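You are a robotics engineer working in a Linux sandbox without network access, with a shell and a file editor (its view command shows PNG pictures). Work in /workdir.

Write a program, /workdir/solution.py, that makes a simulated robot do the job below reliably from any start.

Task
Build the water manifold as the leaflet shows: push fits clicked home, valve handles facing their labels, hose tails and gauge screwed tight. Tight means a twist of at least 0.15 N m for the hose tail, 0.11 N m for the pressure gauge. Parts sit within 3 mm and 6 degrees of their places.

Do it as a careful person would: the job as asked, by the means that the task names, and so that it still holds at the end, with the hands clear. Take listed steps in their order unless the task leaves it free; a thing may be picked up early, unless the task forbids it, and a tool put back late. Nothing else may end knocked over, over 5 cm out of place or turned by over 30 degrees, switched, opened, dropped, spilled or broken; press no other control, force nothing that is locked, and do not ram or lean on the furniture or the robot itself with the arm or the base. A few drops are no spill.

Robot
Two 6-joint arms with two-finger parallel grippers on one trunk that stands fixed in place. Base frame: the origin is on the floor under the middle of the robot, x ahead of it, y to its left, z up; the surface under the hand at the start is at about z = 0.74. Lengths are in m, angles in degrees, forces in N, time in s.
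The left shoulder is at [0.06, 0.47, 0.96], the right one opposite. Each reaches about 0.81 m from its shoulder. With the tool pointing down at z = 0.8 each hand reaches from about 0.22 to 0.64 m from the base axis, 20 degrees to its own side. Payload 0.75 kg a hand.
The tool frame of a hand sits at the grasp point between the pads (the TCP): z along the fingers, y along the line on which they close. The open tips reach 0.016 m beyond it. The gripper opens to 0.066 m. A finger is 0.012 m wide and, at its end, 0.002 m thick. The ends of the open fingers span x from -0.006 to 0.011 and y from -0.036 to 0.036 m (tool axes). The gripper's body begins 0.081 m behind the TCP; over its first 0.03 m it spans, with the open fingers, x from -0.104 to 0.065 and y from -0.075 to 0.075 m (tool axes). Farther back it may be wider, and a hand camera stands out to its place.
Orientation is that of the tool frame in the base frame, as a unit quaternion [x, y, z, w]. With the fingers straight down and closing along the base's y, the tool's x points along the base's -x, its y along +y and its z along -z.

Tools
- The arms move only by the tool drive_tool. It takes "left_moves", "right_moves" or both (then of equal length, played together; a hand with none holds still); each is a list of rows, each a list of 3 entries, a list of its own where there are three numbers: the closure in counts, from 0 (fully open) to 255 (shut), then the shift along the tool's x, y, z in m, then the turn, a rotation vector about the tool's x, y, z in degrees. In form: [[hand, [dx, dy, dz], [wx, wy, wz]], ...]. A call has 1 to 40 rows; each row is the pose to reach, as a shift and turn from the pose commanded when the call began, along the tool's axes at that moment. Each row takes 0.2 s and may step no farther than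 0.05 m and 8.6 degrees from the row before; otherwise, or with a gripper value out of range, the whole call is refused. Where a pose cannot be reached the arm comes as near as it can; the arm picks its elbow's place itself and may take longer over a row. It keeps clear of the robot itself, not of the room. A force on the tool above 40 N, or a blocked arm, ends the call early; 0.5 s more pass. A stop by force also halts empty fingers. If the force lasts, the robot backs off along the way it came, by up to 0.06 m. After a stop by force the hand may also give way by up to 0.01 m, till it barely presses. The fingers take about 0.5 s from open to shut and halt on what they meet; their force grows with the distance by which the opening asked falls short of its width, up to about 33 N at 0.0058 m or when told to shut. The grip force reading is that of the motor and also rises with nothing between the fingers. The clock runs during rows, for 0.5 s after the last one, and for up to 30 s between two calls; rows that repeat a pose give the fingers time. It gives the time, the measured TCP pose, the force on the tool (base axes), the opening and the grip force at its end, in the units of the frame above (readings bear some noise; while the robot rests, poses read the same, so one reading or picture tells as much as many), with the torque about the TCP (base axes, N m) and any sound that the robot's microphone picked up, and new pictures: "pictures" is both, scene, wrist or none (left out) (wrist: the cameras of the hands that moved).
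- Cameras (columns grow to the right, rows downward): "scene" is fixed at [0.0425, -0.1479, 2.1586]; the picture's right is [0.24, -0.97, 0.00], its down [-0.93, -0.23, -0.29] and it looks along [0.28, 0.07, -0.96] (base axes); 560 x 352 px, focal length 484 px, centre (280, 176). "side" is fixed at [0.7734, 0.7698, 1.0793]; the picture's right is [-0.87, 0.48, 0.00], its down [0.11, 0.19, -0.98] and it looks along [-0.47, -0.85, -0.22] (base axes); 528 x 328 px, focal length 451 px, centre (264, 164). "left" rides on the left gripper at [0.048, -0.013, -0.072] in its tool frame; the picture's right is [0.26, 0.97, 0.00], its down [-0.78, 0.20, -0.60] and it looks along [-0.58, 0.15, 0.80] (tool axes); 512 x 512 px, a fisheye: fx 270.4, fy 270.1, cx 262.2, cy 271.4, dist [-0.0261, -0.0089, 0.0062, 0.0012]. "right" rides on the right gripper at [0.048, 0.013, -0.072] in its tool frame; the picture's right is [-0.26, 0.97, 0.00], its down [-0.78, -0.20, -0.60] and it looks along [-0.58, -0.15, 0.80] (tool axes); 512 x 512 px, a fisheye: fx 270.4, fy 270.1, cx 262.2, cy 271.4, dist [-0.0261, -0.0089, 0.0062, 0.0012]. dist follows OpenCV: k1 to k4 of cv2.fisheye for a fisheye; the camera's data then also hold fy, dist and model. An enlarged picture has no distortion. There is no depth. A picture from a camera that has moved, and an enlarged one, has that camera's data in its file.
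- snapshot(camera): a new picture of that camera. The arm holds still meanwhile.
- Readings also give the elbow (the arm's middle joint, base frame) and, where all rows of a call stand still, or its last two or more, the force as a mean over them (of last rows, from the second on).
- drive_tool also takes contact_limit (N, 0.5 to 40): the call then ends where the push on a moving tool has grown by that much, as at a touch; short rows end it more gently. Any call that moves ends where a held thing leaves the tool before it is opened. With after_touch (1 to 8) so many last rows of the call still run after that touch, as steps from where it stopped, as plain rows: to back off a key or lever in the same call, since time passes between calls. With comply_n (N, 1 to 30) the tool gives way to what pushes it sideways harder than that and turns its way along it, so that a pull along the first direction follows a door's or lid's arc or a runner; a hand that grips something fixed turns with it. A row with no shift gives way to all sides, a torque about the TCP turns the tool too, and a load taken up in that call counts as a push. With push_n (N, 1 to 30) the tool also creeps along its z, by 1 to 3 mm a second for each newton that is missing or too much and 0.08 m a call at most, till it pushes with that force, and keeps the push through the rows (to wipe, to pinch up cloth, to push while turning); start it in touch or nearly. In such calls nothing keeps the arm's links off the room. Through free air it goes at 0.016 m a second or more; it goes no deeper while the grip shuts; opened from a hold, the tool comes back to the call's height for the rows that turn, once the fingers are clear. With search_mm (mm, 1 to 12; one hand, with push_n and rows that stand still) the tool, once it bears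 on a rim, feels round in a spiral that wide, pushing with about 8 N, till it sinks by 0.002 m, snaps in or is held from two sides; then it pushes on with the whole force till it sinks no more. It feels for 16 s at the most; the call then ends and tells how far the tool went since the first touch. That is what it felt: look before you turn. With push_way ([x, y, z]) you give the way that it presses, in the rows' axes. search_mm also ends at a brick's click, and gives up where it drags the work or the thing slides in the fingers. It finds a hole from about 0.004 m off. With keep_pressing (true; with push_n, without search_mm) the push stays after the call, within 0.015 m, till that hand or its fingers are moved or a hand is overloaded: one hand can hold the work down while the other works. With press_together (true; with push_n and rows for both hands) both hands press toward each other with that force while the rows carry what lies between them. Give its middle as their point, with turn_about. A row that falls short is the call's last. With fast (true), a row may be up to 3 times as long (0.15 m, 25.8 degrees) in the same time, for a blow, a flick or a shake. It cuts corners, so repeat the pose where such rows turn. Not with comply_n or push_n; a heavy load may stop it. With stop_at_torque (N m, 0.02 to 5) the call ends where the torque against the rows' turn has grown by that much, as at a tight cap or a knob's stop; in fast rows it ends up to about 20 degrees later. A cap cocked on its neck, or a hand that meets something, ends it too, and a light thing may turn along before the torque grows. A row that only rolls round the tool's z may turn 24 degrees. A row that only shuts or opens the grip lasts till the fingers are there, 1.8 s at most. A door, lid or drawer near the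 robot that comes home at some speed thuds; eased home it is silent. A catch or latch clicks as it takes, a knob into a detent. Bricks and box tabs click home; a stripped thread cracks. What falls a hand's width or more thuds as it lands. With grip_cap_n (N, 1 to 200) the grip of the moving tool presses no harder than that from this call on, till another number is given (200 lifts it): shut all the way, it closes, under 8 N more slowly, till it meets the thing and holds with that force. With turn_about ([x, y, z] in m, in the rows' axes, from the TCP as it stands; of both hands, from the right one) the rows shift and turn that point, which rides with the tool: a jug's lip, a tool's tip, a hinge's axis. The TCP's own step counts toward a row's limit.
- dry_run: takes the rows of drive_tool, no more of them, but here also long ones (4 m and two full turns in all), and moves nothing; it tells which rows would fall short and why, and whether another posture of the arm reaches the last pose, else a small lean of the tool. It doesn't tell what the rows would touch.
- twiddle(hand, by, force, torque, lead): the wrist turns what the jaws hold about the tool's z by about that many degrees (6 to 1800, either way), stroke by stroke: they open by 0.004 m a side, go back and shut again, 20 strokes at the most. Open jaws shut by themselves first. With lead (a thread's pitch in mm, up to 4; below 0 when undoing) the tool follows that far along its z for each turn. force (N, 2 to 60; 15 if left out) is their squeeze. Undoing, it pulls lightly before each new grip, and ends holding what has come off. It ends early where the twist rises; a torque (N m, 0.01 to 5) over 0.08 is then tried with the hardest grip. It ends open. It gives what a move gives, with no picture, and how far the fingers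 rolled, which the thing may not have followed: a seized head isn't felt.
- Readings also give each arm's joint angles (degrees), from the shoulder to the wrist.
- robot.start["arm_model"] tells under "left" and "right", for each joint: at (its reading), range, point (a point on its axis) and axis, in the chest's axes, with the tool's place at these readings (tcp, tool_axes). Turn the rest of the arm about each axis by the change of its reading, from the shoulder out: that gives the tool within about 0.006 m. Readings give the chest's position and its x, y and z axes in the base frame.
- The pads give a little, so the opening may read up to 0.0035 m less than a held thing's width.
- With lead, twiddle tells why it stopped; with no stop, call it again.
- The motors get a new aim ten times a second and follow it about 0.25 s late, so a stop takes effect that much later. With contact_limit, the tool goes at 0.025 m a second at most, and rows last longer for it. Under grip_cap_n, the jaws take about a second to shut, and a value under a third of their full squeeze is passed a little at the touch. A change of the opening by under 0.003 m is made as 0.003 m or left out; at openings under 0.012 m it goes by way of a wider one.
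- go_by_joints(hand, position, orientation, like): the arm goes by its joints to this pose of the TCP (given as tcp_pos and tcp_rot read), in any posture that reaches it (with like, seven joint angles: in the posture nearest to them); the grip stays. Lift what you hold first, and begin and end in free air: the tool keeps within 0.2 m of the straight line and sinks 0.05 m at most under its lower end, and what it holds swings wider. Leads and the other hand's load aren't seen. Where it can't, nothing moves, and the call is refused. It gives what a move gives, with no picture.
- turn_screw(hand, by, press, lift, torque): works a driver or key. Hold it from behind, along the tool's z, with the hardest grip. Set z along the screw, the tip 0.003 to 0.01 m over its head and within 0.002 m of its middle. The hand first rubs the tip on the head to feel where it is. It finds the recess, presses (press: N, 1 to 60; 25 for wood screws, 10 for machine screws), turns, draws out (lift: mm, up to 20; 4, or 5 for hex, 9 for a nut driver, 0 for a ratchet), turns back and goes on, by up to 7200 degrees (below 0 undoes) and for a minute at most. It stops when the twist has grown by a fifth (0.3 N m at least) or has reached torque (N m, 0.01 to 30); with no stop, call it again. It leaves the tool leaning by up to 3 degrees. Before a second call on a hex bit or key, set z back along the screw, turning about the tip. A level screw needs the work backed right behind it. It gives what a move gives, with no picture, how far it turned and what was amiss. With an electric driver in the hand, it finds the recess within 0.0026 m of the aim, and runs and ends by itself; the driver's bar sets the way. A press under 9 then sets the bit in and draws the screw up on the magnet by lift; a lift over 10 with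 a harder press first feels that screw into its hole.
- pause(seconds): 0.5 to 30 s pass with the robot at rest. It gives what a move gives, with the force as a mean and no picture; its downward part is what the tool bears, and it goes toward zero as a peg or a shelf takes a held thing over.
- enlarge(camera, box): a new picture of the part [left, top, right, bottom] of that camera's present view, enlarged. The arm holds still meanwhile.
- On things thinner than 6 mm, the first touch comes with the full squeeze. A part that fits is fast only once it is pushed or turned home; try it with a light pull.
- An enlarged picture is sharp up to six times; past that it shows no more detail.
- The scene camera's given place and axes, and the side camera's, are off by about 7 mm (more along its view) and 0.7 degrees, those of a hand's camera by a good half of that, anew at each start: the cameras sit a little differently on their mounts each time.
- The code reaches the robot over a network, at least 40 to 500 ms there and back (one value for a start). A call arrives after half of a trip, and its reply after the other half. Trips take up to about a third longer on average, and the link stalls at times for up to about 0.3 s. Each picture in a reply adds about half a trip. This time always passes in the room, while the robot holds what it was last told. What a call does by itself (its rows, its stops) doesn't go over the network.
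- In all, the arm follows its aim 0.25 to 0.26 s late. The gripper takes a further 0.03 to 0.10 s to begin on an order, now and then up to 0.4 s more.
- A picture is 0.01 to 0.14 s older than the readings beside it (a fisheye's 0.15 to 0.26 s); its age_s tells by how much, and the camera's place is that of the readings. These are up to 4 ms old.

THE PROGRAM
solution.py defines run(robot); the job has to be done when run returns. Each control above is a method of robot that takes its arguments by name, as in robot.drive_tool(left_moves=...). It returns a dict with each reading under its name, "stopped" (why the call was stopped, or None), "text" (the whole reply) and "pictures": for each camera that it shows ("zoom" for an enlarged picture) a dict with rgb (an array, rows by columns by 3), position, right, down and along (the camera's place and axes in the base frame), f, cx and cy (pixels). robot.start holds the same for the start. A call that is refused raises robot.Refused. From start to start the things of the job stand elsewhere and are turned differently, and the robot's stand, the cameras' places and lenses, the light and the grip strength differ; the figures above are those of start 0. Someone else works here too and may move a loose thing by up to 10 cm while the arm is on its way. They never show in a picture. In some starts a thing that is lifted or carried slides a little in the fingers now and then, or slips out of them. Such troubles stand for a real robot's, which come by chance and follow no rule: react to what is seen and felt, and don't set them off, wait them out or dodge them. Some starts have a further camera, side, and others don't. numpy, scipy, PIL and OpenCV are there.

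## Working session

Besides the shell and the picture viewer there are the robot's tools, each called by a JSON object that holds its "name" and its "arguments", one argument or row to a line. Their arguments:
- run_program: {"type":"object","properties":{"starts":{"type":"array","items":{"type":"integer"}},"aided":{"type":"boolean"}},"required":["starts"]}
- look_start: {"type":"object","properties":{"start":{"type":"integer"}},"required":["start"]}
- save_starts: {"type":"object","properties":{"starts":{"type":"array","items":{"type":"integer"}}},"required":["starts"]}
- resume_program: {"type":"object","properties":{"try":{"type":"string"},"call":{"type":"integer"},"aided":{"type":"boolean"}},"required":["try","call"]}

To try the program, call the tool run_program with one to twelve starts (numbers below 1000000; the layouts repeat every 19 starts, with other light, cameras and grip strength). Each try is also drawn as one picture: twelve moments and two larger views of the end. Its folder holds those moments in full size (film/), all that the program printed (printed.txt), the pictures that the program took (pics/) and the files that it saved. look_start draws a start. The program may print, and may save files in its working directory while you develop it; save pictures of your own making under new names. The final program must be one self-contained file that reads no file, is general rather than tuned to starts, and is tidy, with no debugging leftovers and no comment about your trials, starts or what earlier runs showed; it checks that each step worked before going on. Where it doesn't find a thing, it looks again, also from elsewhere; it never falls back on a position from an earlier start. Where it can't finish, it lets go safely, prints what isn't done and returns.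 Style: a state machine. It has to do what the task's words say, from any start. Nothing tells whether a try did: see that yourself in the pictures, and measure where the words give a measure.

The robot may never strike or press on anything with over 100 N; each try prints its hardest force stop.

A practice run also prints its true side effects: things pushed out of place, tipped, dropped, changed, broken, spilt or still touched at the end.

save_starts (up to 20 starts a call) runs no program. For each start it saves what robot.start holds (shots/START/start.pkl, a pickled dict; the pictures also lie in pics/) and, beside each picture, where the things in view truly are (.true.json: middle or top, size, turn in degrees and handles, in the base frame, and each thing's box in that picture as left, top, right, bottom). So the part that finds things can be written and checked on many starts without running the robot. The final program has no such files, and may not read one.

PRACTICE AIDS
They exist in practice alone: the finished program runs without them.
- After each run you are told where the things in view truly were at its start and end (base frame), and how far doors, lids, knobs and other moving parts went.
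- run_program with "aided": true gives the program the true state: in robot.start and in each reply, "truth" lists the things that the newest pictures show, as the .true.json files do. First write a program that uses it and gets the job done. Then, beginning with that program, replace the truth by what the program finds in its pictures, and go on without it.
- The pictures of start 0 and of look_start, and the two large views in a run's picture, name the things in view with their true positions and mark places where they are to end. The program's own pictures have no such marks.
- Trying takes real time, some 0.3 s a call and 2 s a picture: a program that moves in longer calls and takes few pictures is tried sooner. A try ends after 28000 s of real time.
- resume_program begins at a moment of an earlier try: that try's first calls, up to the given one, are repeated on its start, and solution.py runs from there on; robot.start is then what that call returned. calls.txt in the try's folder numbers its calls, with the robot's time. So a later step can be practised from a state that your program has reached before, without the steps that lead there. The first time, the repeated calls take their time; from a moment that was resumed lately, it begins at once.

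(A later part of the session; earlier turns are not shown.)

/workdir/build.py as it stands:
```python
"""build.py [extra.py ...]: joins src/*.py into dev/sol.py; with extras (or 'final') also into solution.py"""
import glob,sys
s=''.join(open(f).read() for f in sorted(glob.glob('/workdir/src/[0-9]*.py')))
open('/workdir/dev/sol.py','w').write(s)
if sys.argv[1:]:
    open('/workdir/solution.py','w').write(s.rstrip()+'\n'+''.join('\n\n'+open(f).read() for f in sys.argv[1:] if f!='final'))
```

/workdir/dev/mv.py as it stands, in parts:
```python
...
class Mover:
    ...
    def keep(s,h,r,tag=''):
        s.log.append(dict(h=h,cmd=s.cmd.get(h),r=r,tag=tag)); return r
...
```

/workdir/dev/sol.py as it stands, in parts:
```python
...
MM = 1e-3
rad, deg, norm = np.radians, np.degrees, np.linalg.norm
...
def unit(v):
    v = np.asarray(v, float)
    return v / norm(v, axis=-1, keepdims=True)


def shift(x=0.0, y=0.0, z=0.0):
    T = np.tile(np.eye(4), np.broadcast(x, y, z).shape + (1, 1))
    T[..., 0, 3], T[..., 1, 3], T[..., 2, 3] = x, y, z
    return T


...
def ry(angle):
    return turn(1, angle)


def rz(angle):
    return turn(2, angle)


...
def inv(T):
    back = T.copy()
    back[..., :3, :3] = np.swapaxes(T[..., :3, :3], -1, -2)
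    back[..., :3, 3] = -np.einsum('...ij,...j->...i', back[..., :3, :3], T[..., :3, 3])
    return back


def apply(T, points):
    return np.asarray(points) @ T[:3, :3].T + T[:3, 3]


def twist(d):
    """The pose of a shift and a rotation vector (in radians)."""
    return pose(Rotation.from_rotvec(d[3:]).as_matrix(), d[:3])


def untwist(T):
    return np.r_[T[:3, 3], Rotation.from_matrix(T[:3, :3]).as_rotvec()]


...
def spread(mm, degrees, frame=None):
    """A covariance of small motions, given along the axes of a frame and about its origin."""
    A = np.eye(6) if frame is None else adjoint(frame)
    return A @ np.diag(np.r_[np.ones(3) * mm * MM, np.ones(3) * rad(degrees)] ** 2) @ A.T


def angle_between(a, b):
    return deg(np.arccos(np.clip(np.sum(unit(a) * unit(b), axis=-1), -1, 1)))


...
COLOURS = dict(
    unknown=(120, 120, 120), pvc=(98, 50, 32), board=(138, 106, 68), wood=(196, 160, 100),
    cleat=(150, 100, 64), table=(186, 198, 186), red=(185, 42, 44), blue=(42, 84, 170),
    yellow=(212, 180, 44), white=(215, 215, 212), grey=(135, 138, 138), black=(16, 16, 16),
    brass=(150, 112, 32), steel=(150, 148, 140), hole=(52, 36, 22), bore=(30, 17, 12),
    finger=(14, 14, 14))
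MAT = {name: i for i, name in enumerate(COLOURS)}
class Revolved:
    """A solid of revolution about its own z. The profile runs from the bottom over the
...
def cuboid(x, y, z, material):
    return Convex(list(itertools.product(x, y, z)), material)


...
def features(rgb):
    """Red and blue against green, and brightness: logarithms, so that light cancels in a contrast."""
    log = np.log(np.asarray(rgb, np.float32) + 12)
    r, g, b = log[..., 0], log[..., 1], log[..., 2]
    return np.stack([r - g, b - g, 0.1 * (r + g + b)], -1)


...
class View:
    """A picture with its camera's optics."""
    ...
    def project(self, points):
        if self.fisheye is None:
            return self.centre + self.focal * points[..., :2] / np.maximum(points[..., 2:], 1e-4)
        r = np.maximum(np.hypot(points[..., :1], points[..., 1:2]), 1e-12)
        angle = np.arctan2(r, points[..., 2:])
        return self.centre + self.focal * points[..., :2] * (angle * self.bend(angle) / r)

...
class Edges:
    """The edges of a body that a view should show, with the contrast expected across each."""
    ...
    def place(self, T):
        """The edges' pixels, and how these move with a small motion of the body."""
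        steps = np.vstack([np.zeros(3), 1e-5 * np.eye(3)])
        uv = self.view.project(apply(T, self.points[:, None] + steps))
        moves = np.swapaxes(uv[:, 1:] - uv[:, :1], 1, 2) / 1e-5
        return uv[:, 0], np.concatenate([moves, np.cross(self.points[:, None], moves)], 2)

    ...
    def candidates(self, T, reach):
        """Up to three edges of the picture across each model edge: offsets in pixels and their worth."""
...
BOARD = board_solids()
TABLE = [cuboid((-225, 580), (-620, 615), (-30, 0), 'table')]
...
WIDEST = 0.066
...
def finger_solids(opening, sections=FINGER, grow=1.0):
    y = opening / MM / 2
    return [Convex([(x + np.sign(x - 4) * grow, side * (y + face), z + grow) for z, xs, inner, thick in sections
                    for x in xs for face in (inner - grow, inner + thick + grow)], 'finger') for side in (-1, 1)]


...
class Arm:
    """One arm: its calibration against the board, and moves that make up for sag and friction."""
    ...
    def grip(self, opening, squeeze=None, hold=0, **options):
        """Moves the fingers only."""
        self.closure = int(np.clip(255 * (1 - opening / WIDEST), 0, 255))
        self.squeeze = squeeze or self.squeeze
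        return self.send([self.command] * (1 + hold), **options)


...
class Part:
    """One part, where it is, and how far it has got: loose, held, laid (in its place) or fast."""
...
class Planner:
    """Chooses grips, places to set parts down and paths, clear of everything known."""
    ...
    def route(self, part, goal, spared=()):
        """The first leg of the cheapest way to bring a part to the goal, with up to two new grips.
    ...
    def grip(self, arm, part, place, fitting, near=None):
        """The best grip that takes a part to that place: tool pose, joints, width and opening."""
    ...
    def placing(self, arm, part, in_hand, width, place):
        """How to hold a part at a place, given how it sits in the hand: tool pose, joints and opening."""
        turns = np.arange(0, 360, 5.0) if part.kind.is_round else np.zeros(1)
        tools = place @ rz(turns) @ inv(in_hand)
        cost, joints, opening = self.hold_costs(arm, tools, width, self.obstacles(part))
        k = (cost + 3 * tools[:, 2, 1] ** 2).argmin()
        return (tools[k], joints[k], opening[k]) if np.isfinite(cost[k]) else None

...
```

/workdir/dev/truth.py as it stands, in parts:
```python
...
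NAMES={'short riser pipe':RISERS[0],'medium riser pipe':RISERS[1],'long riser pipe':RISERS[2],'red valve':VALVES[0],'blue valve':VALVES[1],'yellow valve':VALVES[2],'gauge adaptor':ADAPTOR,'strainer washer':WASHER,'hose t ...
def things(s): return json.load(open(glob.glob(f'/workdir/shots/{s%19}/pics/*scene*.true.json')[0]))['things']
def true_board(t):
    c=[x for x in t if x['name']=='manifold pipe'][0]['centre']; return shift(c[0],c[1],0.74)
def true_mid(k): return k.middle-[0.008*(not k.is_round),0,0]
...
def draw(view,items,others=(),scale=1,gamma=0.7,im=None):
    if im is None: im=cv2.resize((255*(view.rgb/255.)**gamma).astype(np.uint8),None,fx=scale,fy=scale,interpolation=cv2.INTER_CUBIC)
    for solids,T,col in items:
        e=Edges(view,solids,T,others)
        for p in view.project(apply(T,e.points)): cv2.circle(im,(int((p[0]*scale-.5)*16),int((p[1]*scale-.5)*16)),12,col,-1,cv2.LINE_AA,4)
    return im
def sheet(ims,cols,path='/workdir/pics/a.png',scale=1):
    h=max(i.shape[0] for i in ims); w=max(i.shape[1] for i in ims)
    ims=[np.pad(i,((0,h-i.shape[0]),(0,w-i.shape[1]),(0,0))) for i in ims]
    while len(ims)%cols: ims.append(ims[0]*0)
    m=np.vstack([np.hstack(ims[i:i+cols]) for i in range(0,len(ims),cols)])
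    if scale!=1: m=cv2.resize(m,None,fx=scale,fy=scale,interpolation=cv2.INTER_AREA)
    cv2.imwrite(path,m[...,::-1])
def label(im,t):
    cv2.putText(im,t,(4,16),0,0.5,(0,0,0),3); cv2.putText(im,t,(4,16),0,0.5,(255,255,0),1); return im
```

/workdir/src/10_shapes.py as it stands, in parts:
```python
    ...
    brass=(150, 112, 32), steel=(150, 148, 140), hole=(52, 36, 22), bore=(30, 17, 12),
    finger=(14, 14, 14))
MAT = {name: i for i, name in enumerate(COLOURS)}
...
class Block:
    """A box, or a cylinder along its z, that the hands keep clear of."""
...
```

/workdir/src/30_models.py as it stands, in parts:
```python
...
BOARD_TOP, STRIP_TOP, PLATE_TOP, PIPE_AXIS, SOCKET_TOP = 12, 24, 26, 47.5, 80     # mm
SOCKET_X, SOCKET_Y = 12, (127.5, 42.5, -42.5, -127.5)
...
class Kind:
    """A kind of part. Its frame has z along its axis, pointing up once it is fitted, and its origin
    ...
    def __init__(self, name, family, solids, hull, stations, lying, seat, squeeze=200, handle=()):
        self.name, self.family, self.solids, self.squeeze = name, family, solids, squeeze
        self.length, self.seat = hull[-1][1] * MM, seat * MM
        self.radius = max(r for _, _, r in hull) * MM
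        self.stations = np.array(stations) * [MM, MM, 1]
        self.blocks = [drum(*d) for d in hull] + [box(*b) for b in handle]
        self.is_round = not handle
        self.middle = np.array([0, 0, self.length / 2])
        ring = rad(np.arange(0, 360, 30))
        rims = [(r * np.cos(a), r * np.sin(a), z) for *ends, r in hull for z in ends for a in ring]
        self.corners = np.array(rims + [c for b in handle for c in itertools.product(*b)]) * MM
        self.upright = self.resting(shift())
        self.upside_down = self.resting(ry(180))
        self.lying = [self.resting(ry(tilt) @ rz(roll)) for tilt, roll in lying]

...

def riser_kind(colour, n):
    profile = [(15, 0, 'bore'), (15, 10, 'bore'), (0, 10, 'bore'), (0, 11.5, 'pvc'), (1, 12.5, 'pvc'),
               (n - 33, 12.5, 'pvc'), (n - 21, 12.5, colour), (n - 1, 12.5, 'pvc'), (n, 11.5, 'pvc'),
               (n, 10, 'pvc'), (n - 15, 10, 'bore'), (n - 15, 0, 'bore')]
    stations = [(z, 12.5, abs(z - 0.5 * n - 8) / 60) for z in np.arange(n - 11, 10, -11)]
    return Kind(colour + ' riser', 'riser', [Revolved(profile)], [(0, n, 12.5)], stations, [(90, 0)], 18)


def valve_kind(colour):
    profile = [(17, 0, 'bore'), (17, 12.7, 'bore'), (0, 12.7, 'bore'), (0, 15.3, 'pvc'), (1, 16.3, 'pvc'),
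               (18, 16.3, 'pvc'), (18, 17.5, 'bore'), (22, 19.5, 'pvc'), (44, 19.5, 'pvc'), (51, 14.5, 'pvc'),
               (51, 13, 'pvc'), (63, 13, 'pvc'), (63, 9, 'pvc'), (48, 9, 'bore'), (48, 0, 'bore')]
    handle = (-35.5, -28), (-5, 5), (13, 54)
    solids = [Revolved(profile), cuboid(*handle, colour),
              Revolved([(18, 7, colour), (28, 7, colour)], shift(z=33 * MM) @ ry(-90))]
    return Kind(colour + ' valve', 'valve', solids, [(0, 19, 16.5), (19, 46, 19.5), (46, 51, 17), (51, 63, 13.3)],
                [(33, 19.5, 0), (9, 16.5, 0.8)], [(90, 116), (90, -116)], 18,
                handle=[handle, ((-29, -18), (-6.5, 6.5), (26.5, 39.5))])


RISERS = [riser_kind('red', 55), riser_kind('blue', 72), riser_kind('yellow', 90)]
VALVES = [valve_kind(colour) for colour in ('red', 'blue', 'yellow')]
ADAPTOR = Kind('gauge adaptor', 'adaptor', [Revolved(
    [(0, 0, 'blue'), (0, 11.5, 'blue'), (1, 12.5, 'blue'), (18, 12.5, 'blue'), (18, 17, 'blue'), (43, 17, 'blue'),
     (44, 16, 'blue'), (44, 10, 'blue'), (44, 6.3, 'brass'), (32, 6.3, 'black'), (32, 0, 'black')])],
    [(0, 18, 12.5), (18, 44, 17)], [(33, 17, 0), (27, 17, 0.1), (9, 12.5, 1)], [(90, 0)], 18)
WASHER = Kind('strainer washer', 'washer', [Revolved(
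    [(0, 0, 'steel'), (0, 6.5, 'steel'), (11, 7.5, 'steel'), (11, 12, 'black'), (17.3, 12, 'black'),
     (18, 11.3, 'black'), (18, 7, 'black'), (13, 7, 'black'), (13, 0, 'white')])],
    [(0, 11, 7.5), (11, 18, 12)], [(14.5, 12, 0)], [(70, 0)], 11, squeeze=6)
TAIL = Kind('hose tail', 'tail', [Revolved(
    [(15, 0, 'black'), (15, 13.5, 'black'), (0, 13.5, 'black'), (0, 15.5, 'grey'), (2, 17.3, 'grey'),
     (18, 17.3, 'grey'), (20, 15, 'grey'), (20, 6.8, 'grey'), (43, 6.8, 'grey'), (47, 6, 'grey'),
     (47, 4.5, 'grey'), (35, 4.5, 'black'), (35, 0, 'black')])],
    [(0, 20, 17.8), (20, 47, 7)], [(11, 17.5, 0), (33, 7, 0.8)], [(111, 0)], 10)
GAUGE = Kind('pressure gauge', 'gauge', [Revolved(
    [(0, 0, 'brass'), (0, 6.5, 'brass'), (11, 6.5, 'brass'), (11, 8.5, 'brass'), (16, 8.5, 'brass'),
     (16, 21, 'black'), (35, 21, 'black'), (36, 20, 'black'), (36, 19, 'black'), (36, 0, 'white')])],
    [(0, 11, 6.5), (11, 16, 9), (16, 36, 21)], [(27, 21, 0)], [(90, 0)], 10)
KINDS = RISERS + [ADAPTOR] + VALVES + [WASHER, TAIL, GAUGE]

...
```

View /workdir/pics/a.png

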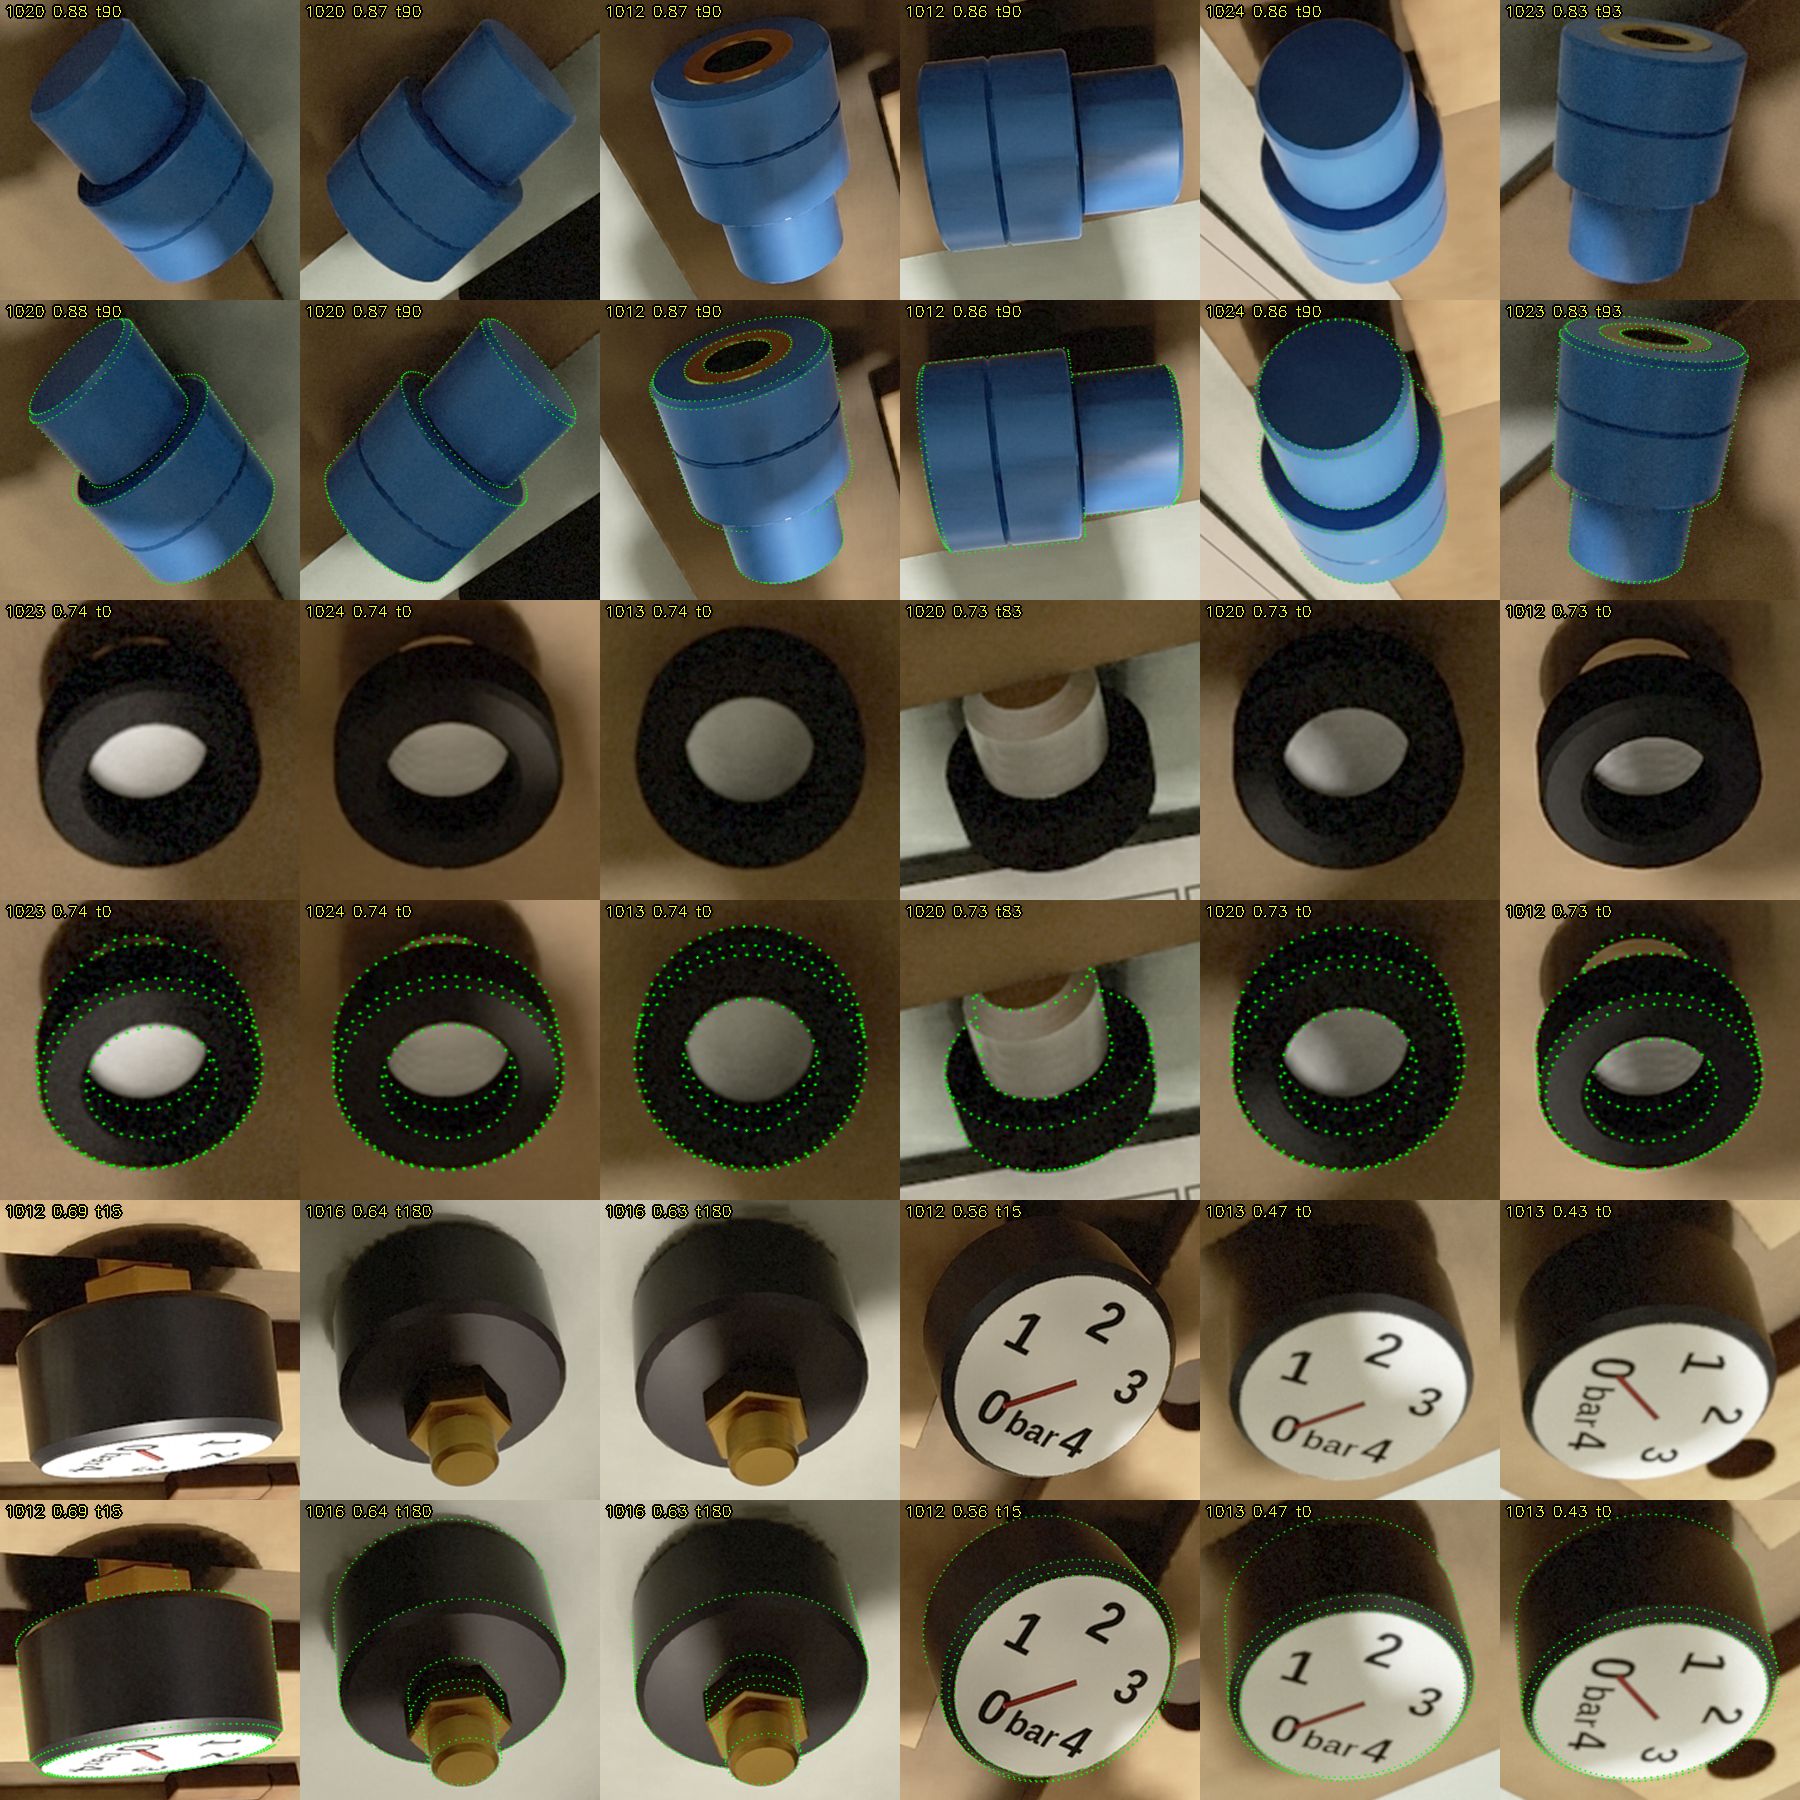

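```bash
cd /workdir/dev; cat > bundle.py <<'E'
from truth import *
import sys
data=pickle.load(open('close.pkl','rb'))
def riser(n,colour):
    def make(p): return [Revolved([(15,0,'bore'),(15,p['ri'],'bore'),(0,p['ri'],'bore'),(0,p['r']-p['c'],'pvc'),(p['c'],p['r'],'pvc'),(n-p['b0'],p['r'],'pvc'),(n-p['b1'],p['r'],colour),(n-p['c'],p['r'],'pvc'),(n,p['r']-p['c'],'pvc'),(n,p['ri'],'pvc'),(n-15,p['ri'],'bore'),(n-15,0,'bore')])]
    return make
def valve(colour):
    def make(p):
        prof=[(17,0,'bore'),(17,p['ri'],'bore'),(0,p['ri'],'bore'),(0,p['r0']-p['c'],'pvc'),(p['c'],p['r0'],'pvc'),(p['z1'],p['r0'],'pvc'),(p['z2'],p['rb'],'pvc'),(p['z3'],p['rb'],'pvc'),(p['z4'],p['r4'],'pvc'),(p['z4'],p['rt'],'pvc'),(p['L']-p['ct'],p['rt'],'pvc'),(p['L'],p['rt']-p['ct'],'pvc'),(p['L'],p['rti'],'pvc'),(48,p['rti'],'bore'),(48,0,'bore')]
        return [Revolved(prof),cuboid((-p['hx1'],-p['hx0']),(-p['hy'],p['hy']),(p['hz0'],p['hz1']),colour),Revolved([(17,p['sr'],colour),(p['hx0'],p['sr'],colour)],shift(z=p['sz']*MM)@ry(-90))]
    return make
def adaptor(p): return [Revolved([(0,0,'blue'),(0,p['r']-p['c'],'blue'),(p['c'],p['r'],'blue'),(p['z1'],p['r'],'blue'),(p['z1'],p['R'],'blue'),(p['L']-p['c2'],p['R'],'blue'),(p['L'],p['R']-p['c2'],'blue'),(p['L'],p['rb'],'blue'),(p['L'],p['ri'],'brass'),(32,p['ri'],'black'),(32,0,'black')])]
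def washer(p): return [Revolved([(0,0,'steel'),(0,p['r0'],'steel'),(p['zc'],p['r1'],'steel'),(p['z1'],p['r1'],'steel'),(p['z1'],p['R'],'black'),(p['L']-p['c'],p['R'],'black'),(p['L'],p['R']-p['c'],'black'),(p['L'],p['ri'],'black'),(p['zi'],p['ri'],'black'),(p['zi'],0,'white')])]
def tail(p): return [Revolved([(p['zi'],0,'dim'),(p['zi'],p['ri'],'dim'),(0,p['ri'],'dim'),(0,p['rc'],'grey'),(p['c'],p['R'],'grey'),(p['z1'],p['R'],'grey'),(p['z2'],p['r2'],'grey'),(p['z2'],p['rn'],'grey'),(p['zb'],p['rn'],'grey'),(p['zb'],p['rb'],'grey'),(p['zb2'],p['rm'],'grey'),(p['zb2'],p['rb'],'grey'),(p['zb3'],p['rm'],'grey'),(p['zb3'],p['rb'],'grey'),(p['L'],p['re'],'grey'),(p['L'],p['rh'],'grey'),(35,p['rh'],'dim'),(35,0,'dim')])]
def gauge(p): return [Revolved([(0,0,'brass'),(0,p['r']-p['c'],'brass'),(p['c'],p['r'],'brass'),(p['z1'],p['r'],'brass'),(p['z1'],p['rh'],'brass'),(p['z2'],p['rh'],'brass'),(p['z2'],p['R']-p['c2'],'black'),(p['z2']+p['c2'],p['R'],'black'),(p['L']-p['c3'],p['R'],'black'),(p['L'],p['rd'],'black'),(p['L'],0,'white')])]
import sol
if 'dim' not in MAT:
    COLOURS['dim']=(50,50,50); MAT['dim']=len(MAT); sol.LOOKS=features(list(COLOURS.values()))
MODELS=dict(
 riser=(dict(zip(['short riser pipe','medium riser pipe','long riser pipe'],[riser(55,'red'),riser(72,'blue'),riser(90,'yellow')])),dict(r=12.5,ri=10,c=1,b0=33,b1=21)),
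 valve=({c+' valve':valve(c) for c in('red','blue','yellow')},dict(ri=12.7,r0=16.3,c=1,z1=18,z2=22,rb=19.5,z3=44,z4=51,r4=14,rt=13,ct=1,L=63,rti=9,hx0=28,hx1=35.5,hy=5,hz0=13,hz1=54,sr=7,sz=33)),
 adaptor=({'gauge adaptor':adaptor},dict(r=12.5,c=1,z1=18.5,R=17,c2=1,L=44,rb=10,ri=6.3)),
 washer=({'strainer washer':washer},dict(r0=5.5,zc=2,r1=7.3,z1=11,R=12,c=0.7,L=18,ri=7,zi=12)),
 tail=({'hose tail':tail},dict(zi=16,ri=13.5,rc=16,c=1.8,R=17.6,z1=17.5,z2=19,r2=16,rn=6.2,zb=26,rb=7.2,rm=6.2,zb2=33,zb3=40,L=47,re=5.8,rh=4.5)),
 gauge=({'pressure gauge':gauge},dict(r=6.3,c=1,z1=10,rh=9.3,z2=16,c2=1,R=21,c3=1.5,L=36,rd=19.3)))
def nodes(solids):
    return [np.c_[s.z,s.r] if isinstance(s,Revolved) else s.corners for s in solids]
def displacement(solids,moved,pts):
    """how points on the solids move when the solids change"""
    best=np.full(len(pts),np.inf); out=np.zeros((len(moved),len(pts),3))
    for k,s in enumerate(solids):
        if isinstance(s,Revolved):
            l=apply(s.back,pts); zr=np.c_[l[:,2],np.hypot(l[:,0],l[:,1])]; u=np.c_[unit(l[:,:2]+1e-12),0*l[:,0]]
            N=np.c_[s.z,s.r]; segs=[(i,i+1) for i in range(len(N)-1)]
        else: zr=pts; N=s.corners; segs=s.edges
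        for a,b in segs:
            e=N[b]-N[a]; t=np.clip((zr-N[a])@e/(e@e),0,1); dist=norm(N[a]+t[:,None]*e-zr,axis=1); i=dist<best-1e-9; best[i]=dist[i]
            for j,m in enumerate(moved):
                m=m[k]; D=(np.c_[m.z,m.r] if isinstance(s,Revolved) else m.corners)-N; d=(1-t[i,None])*D[a]+t[i,None]*D[b]
                out[j,i]=(d[:,1:]*u[i]+d[:,:1]*[0,0,1])@s.frame[:3,:3].T+(m.frame[:3,3]-s.frame[:3,3]) if isinstance(s,Revolved) else d
    return out
def run(name,rounds=(5,4,3,3,2.5),minshare=0.3):
    makers,p=MODELS[name]; p=dict(p); p0=np.array(list(p.values()),float); keys=list(p)
    D=[d for d in data if d['x']['name'] in makers and d['share']>minshare]
    for it,reach in enumerate(rounds):
        A=np.eye(len(p))/1.0**2; b=-(np.array(list(p.values()))-p0)/1.0**2; keep=[]
        for d in D:
            make=makers[d['x']['name']]; k=NAMES[d['x']['name']]; solids=make(p); v=d.setdefault('v',View(d['zoom'])); seen=d['seen']; x=d['x']
            others=[(finger_solids(WIDEST),d['mount']),(BOARD,seen),(TABLE,seen)]
            W=inv(seen)@d['T']; W=shift(*(apply(inv(d['TB']),x['centre'])-apply(W,true_mid(k))))@W
            ax=W[:3,2]; now=angle_between(ax,[0,0,1]); n=np.cross([0,0,1],ax)
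            if norm(n)>1e-6: m=apply(W,true_mid(k)); W=shift(*m)@twist(np.r_[0,0,0,unit(n)*rad(x['tilt']-now)])@shift(*-m)@W
            prior=seen@W; cov=spread(0.7,2,shift(*k.middle))
            f=(align if it==0 else refine)([v],solids,prior,cov,others,**({} if it==0 else dict(start=d['T'],reaches=(reach,)))); d['T']=f.T; d['share']=f.share
            if f.share<minshare+0.1: continue
            e=Edges(v,solids,f.T,others,4); uv,off,worth=e.candidates(f.T,reach); w=worth*np.exp(-0.25*(off/(0.35*reach))**2); i=np.arange(len(uv)),w.argmax(1); w=w[i]*0.3; miss=off[i]
            J=np.einsum('ni,nik->nk',e.across,e.place(f.T)[1])
            disp=displacement(solids,[make({**p,q:p[q]+0.01}) for q in keys],e.points)/0.01
            Js=np.einsum('nk,jnk->nj',J[:,:3],disp); P=np.linalg.inv(cov)
            Hpp=J.T@(J*w[:,None])+P; Hps=J.T@(Js*w[:,None]); gp=J.T@(w*miss)-P@untwist(inv(prior)@f.T)
            A+=Js.T@(Js*w[:,None])-Hps.T@np.linalg.solve(Hpp,Hps); b+=Js.T@(w*miss)-Hps.T@np.linalg.solve(Hpp,gp); keep.append(f.share)
        step=np.linalg.solve(A,b)
        for q,s in zip(keys,step): p[q]+=1.5*s
        for q in p:
            if q[0]=='c': p[q]=max(p[q],0.2)
    sd=np.sqrt(np.diag(np.linalg.inv(A)))
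    print(name,len(keep),np.mean(keep).round(2),' '.join(f'{q}={p[q]:.2f}({s:.2f})' for q,s in zip(keys,sd)))
    ims=[]
    for d in sorted(D,key=lambda d:-d['share'])[::max(1,len(D)//8)][:6]:
        k=NAMES[d['x']['name']]; v=d['v']; seen=d['seen']; im=draw(v,[(makers[d['x']['name']](p),d['T'],(0,255,0))],[(finger_solids(WIDEST),d['mount']),(BOARD,seen),(TABLE,seen)],scale=2,gamma=0.6); n=320
        uv=v.project(apply(d['T'],k.corners))*2; c=(uv.min(0)+uv.max(0))/2; h=np.ptp(uv,axis=0).max()/2+25
        ims.append(label(cv2.warpAffine(im,np.c_[np.eye(2)*n/2/h,n/2-c*n/2/h],(n,n)),f"{d['s']} {d['share']:.2f}"))
    return ims+[ims[0]*0]*(6-len(ims))
if __name__=='__main__': sheet(sum([run(n,minshare=0.15 if n=='tail' else 0.3) for n in sys.argv[1:]],[]),6)
E
time python bundle.py riser valve adaptor washer tail gauge
```

```text
riser 25 0.79 r=12.31(0.01) ri=10.11(0.04) c=0.88(0.02) b0=33.19(0.03) b1=20.93(0.03)
valve 25 0.77 ri=13.79(0.04) r0=16.66(0.03) c=1.19(0.02) z1=18.41(0.17) z2=22.19(0.08) rb=19.43(0.03) z3=44.33(0.06) z4=51.09(0.06) r4=12.76(0.06) rt=12.91(0.03) ct=0.84(0.04) L=63.37(0.07) rti=9.00(0.09) hx0=27.84(0.04) hx1=35.67(0.05) hy=4.78(0.07) hz0=12.88(0.06) hz1=55.35(0.09) sr=7.81(0.05) sz=33.90(0.07)
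adaptor 14 0.87 r=12.45(0.03) c=0.97(0.04) z1=18.58(0.06) R=16.63(0.03) c2=0.76(0.04) L=44.40(0.08) rb=10.43(0.05) ri=6.24(0.06)
washer 18 0.83 r0=5.01(0.16) zc=3.08(0.45) r1=6.83(0.05) z1=11.19(0.14) R=12.02(0.03) c=0.20(0.03) L=17.77(0.13) ri=6.84(0.04) zi=11.12(0.15)
tail 24 0.59 zi=15.24(0.12) ri=13.45(0.03) rc=16.90(0.09) c=1.13(0.05) R=18.30(0.03) z1=17.77(0.07) z2=19.13(0.06) r2=17.29(0.08) rn=6.54(0.08) zb=26.34(0.08) rb=7.66(0.04) rm=6.23(0.05) zb2=33.15(0.08) zb3=40.20(0.08) L=46.82(0.08) re=6.24(0.06) rh=5.22(0.24)
gauge 6 0.71 r=6.01(0.07) c=0.99(0.10) z1=9.62(0.19) rh=8.72(0.12) z2=16.13(0.13) c2=1.48(0.07) R=21.00(0.06) c3=1.92(0.07) L=36.60(0.16) rd=19.22(0.06)
real	0m33.954s
user	0m32.112s
sys	0m2.507s
```

View /workdir/pics/a.png

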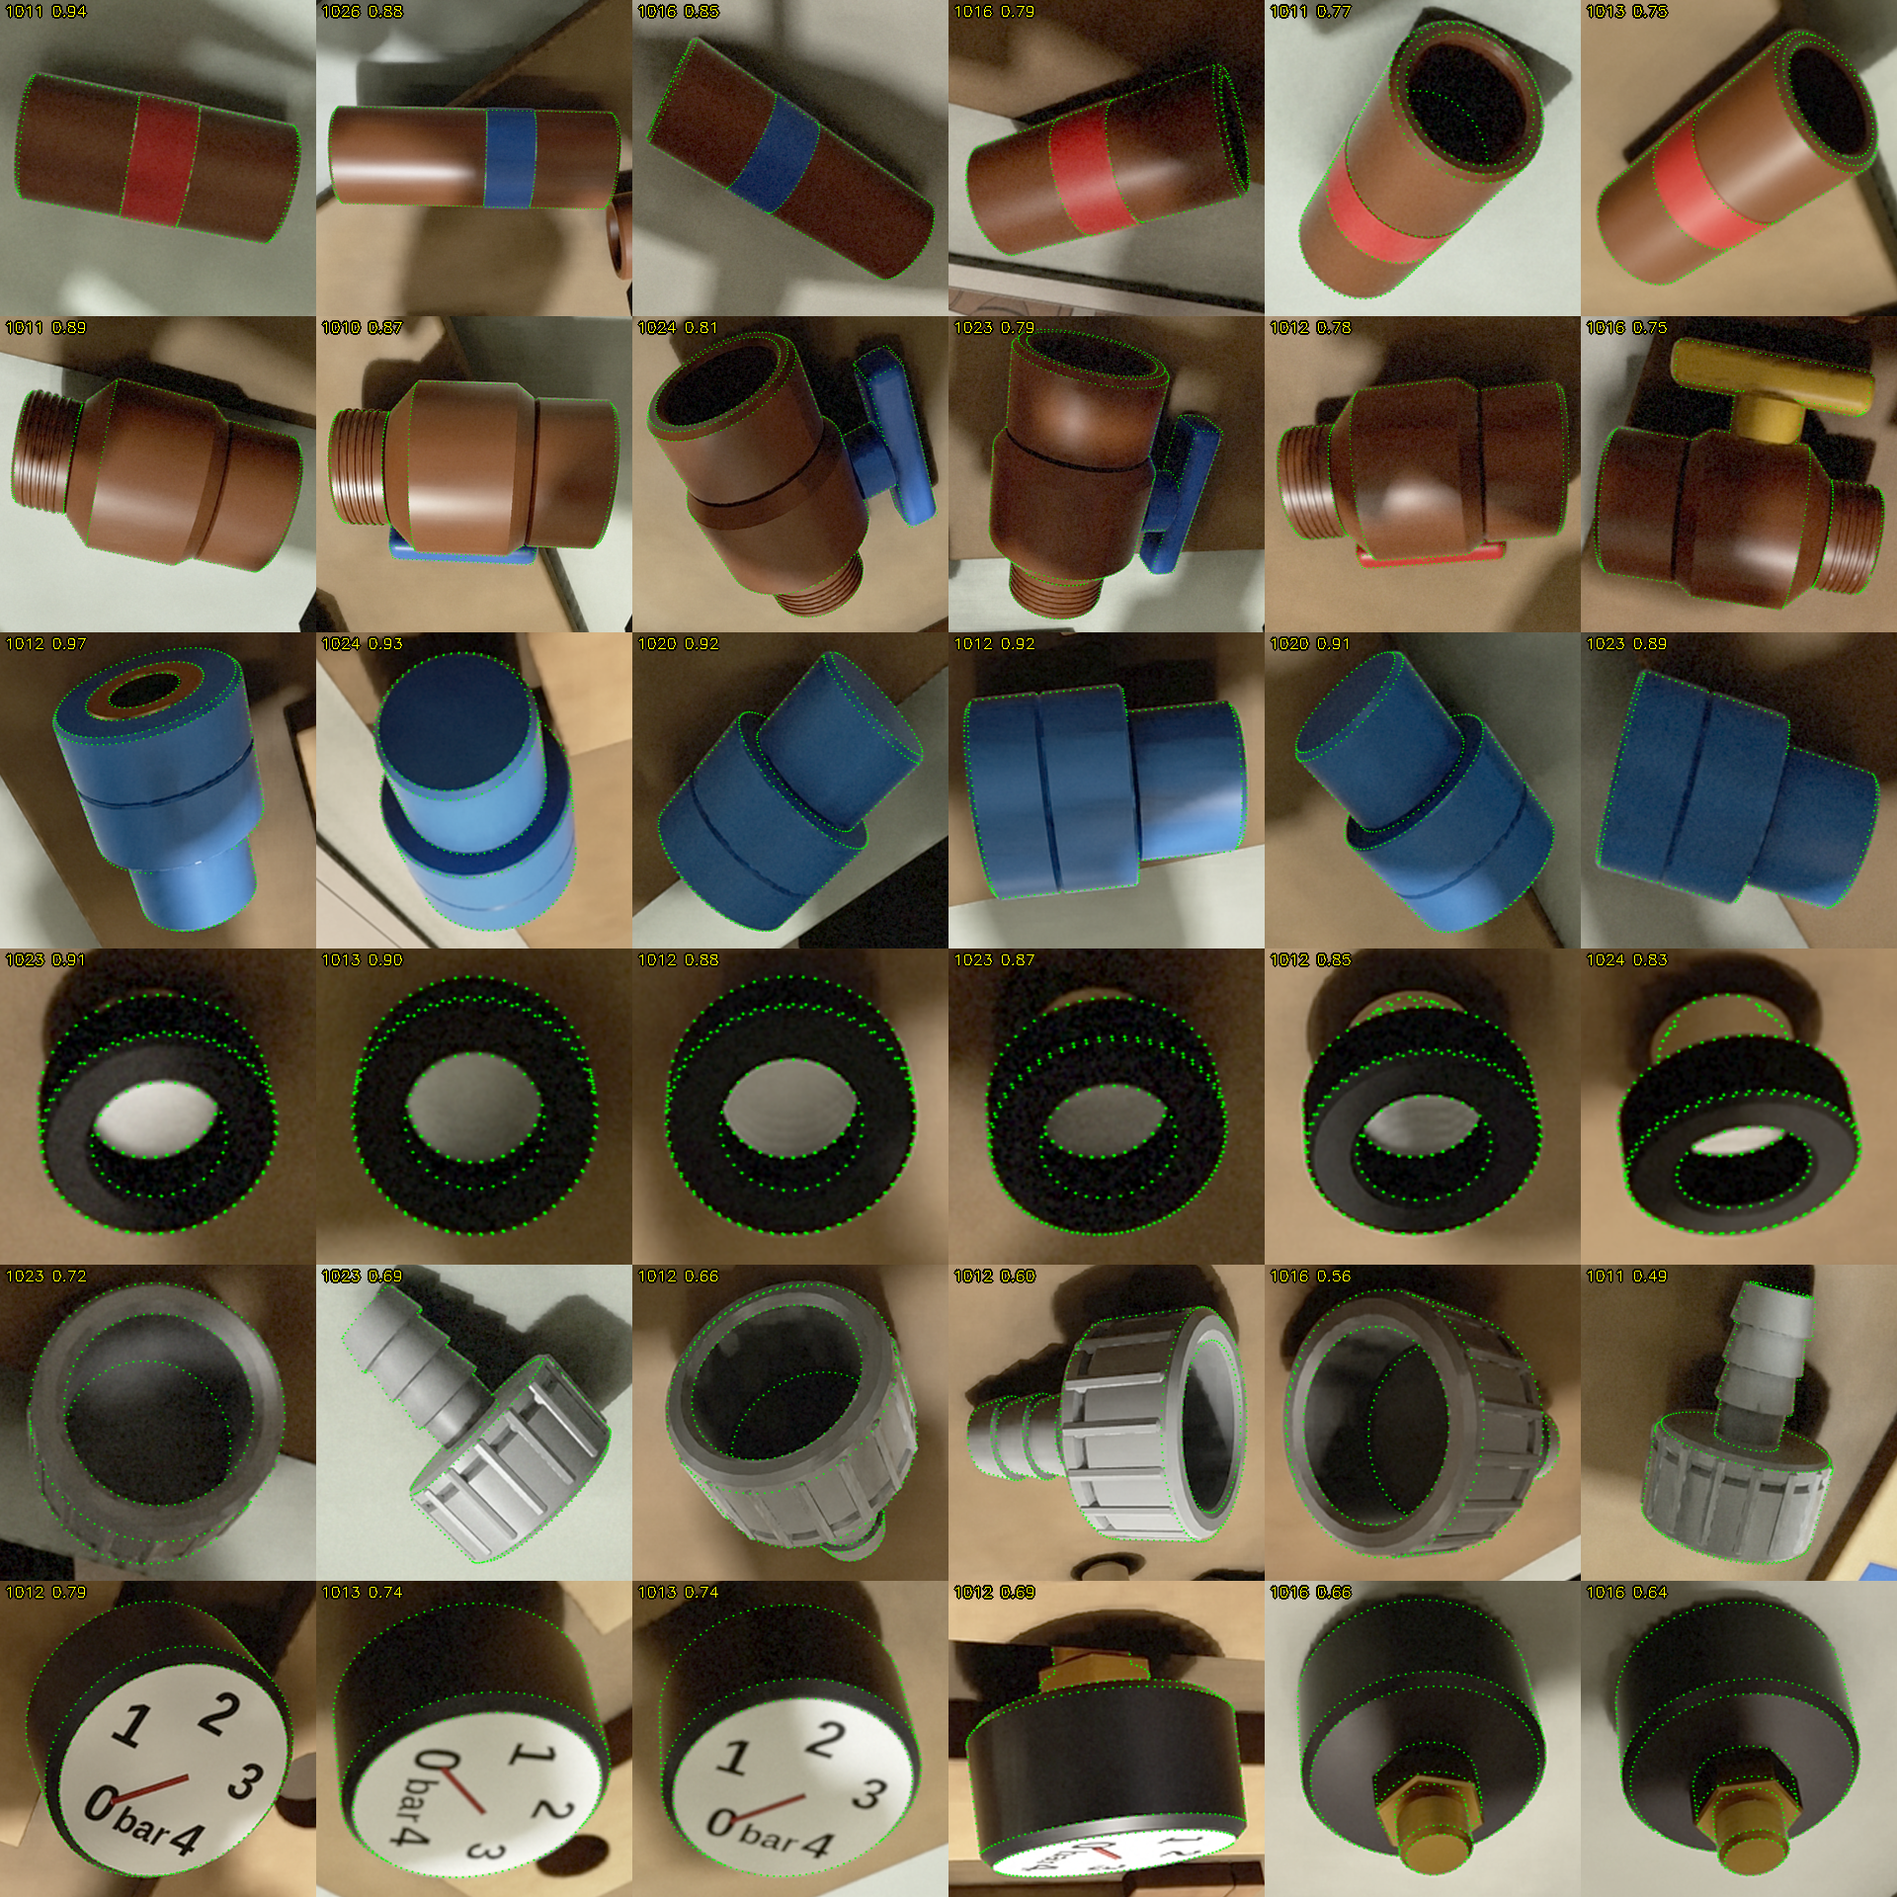

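```bash
cd /workdir && python - <<'E'
s=open('src/10_shapes.py').read()
s=s.replace("    finger=(14, 14, 14))","    shade=(50, 50, 50), finger=(14, 14, 14))")
open('src/10_shapes.py','w').write(s)
s=open('src/30_models.py').read()
a=s.index("def riser_kind"); b=s.index("KINDS = ")
s=s[:a]+'''def riser_kind(colour, n):
    profile = [(15, 0, 'bore'), (15, 10.1, 'bore'), (0, 10.1, 'bore'), (0, 11.45, 'pvc'), (0.9, 12.35, 'pvc'),
               (n - 33.2, 12.35, 'pvc'), (n - 20.9, 12.35, colour), (n - 0.9, 12.35, 'pvc'), (n, 11.45, 'pvc'),
               (n, 10.1, 'pvc'), (n - 15, 10.1, 'bore'), (n - 15, 0, 'bore')]
    stations = [(z, 12.5, abs(z - 0.5 * n - 8) / 60) for z in np.arange(n - 11, 10, -11)]
    return Kind(colour + ' riser', 'riser', [Revolved(profile)], [(0, n, 12.5)], stations, [(90, 0)], 18)


def valve_kind(colour):
    profile = [(17, 0, 'bore'), (17, 13.5, 'bore'), (0, 13.8, 'bore'), (0, 15.5, 'pvc'), (1.2, 16.65, 'pvc'),
               (18.3, 16.65, 'pvc'), (22.1, 19.45, 'pvc'), (44.2, 19.45, 'pvc'), (50.9, 12.9, 'pvc'),
               (62.3, 12.9, 'pvc'), (63.1, 12.1, 'pvc'), (63.1, 9, 'pvc'), (48, 9, 'bore'), (48, 0, 'bore')]
    handle = (-35.6, -27.9), (-4.8, 4.8), (12.8, 55.2)
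    solids = [Revolved(profile), cuboid(*handle, colour),
              Revolved([(17, 7.8, colour), (27.9, 7.8, colour)], shift(z=34 * MM) @ ry(-90))]
    return Kind(colour + ' valve', 'valve', solids, [(0, 20, 16.7), (20, 46, 19.5), (46, 50, 17), (50, 63, 13)],
                [(33, 19.5, 0), (9, 16.7, 0.8)], [(90, 116), (90, -116)], 18,
                handle=[handle, ((-28, -18), (-7.5, 7.5), (26.5, 41.5))])


RISERS = [riser_kind('red', 55), riser_kind('blue', 72), riser_kind('yellow', 90)]
VALVES = [valve_kind(colour) for colour in ('red', 'blue', 'yellow')]
ADAPTOR = Kind('gauge adaptor', 'adaptor', [Revolved(
    [(0, 0, 'blue'), (0, 11.5, 'blue'), (1, 12.45, 'blue'), (18.5, 12.45, 'blue'), (18.5, 16.65, 'blue'),
     (43.5, 16.65, 'blue'), (44.3, 15.9, 'blue'), (44.3, 10.4, 'blue'), (44.3, 6.25, 'brass'), (32, 6.25, 'black'),
     (32, 0, 'black')])],
    [(0, 18.5, 12.5), (18.5, 44.3, 16.7)], [(33, 16.7, 0), (27, 16.7, 0.1), (9, 12.5, 1)], [(90, 0)], 18)
WASHER = Kind('strainer washer', 'washer', [Revolved(
    [(0, 0, 'steel'), (0, 5, 'steel'), (2.5, 6.85, 'steel'), (11.2, 6.85, 'steel'), (11.2, 12, 'black'),
     (17.8, 12, 'black'), (17.8, 6.85, 'black'), (11.3, 6.85, 'black'), (11.3, 0, 'white')])],
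    [(0, 11, 6.9), (11, 17.8, 12)], [(14.5, 12, 0)], [(67, 0)], 11, squeeze=6)
TAIL = Kind('hose tail', 'tail', [Revolved(
    [(15.2, 0, 'shade'), (15.2, 13.45, 'shade'), (0, 13.45, 'shade'), (0, 16.8, 'grey'), (1.2, 18.2, 'grey'),
     (17.8, 18.2, 'grey'), (19.1, 17.2, 'grey'), (19.1, 6.4, 'grey'), (26.3, 6.4, 'grey'), (26.3, 7.6, 'grey'),
     (33.2, 6.25, 'grey'), (33.2, 7.6, 'grey'), (40.2, 6.25, 'grey'), (40.2, 7.6, 'grey'), (46.9, 6.25, 'grey'),
     (46.9, 4.8, 'grey'), (35, 4.8, 'shade'), (35, 0, 'shade')])],
    [(0, 19, 18.2), (19, 44, 7.6), (44, 47, 6.3)], [(10, 18, 0), (33, 7.5, 0.8)], [(111, 0)], 8)
GAUGE = Kind('pressure gauge', 'gauge', [Revolved(
    [(0, 0, 'brass'), (0, 5, 'brass'), (1, 6, 'brass'), (9.6, 6, 'brass'), (9.6, 8.7, 'brass'), (16, 8.7, 'brass'),
     (16, 19.5, 'black'), (17.5, 21, 'black'), (34.5, 21, 'black'), (36.3, 19.2, 'black'), (36.3, 0, 'white')])],
    [(0, 9.6, 6), (9.6, 16, 9.5), (16, 36.3, 21)], [(27, 21, 0)], [(90, 0)], 9)
'''+s[b:]
s=s.replace("        self.middle = np.array([0, 0, self.length / 2])\n","        self.middle = np.array([0, 0, self.length / 2])\n        self.size = np.hypot(self.length / 2, self.radius) + 0.005 * bool(handle)\n")
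open('src/30_models.py','w').write(s)
E
python build.py; cd dev; cat > t18.py <<'E'
from truth import *
import time,sys
def hyps(x,B):
    k=NAMES[x['name']]; out=[]
    for az in ((x['yaw']+90,x['yaw']-90) if x['tilt']>5 else [0]):
        for roll in ((0,) if k.is_round else (116,-116) if x['tilt']>20 else np.arange(0,360,20)):
            R=rz(az)@ry(x['tilt'])@rz(roll); out.append(inv(B)@shift(*(x['centre']-apply(R,true_mid(k))))@R)
    return out
def goals():
    G={}
    for i,y in enumerate(SOCKET_Y):
        T=shift(SOCKET_X*MM,y*MM,SOCKET_TOP*MM); st=[RISERS[i],VALVES[i],WASHER,TAIL] if i<3 else [ADAPTOR,GAUGE]
        for n,k in enumerate(st):
            T=T@shift(z=-k.seat); G[i,n]=(k,T); T=T@shift(z=k.length)
            if k is WASHER: T=T@shift(z=-0.0068)
    return G
class R: pass
def fake(s):
    r=R(); r.start=pickle.load(open(f'/workdir/shots/{s}/start.pkl','rb')); return r
if __name__=='__main__':
  G=goals(); order=[(0,0),(1,0),(2,0),(3,0),(0,1),(1,1),(2,1),(0,2),(1,2),(2,2),(2,3),(1,3),(0,3),(3,1)]
  for s in map(int,sys.argv[1:]):
    tr=things(s); B=true_board(tr); arms=[Arm(fake(s),side,B) for side in('left','right')]
    t=time.time(); plan=Planner(arms); plan.leaflet=[Block(shift(0.19,0,0)@ry(28)@shift(0.01,0,0.15),[0.01,0.34,0.15])]
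    rng=np.random.default_rng(s)
    for x in tr:
        if x['name'] in NAMES: h=hyps(x,B); plan.parts.append(Part(NAMES[x['name']],h[rng.integers(len(h))]))
    print('start',s,B[:2,3],len(plan.parts),round(time.time()-t,1))
    for key in order:
        k,goal=G[key]; c=[p for p in plan.parts if p.kind is k and p.state=='loose']
        if not c: continue
        p=min(c,key=lambda p:norm(p.middle-goal[:3,3])); line=f'{k.name:16}{(p.middle*1000).round()} '
        for leg in range(4):
            t=time.time(); cost,arm,place=plan.route(p,goal)
            if arm is None: line+=' NONE'; break
            g=plan.grip(arm,p,place,place is goal); ih=inv(g[0])@p.T; pl=plan.placing(arm,p,ih,g[2],place)
            line+=f' | {arm.side[0]} c{cost:.1f} lean{angle_between(ih[:3,2],[0,0,-1]):.0f} {"goal" if place is goal else "up" if place[2,2]>.9 else "lie"}{"" if pl else "!"} {time.time()-t:.1f}s'
            p.T=place
            if place is goal: break
        p.T=goal; p.state='fast'; print(line)
E
time python t18.py 0 1 2
```

```text
start 0 [ 0.47 -0.04] 14 0.5
red riser       [-120.  258.   25.]  | l c4.3 lean75 goal 0.6s
blue riser      [-174.  213.   24.]  | l c2.5 lean75 goal 0.7s
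yellow riser    [126. 214.  24.]  | l c7.1 lean85 goal 3.5s
gauge adaptor   [ -95. -183.   29.]  | r c5.3 lean85 goal 0.6s
red valve       [118.  67.  32.]  NONE/workdir/dev/sol.py:969: RuntimeWarning: invalid value encountered in multiply
  width, opening = width + 0 * cost, width + 0 * cost
Traceback (most recent call last):
  File "/workdir/dev/t18.py", line 36, in <module>
    g=plan.grip(arm,p,place,place is goal); ih=inv(g[0])@p.T; pl=plan.placing(arm,p,ih,g[2],place)
                                                   ~^^^
TypeError: 'NoneType' object is not subscriptable

real	0m9.484s
user	0m11.090s
sys	0m0.332s
```

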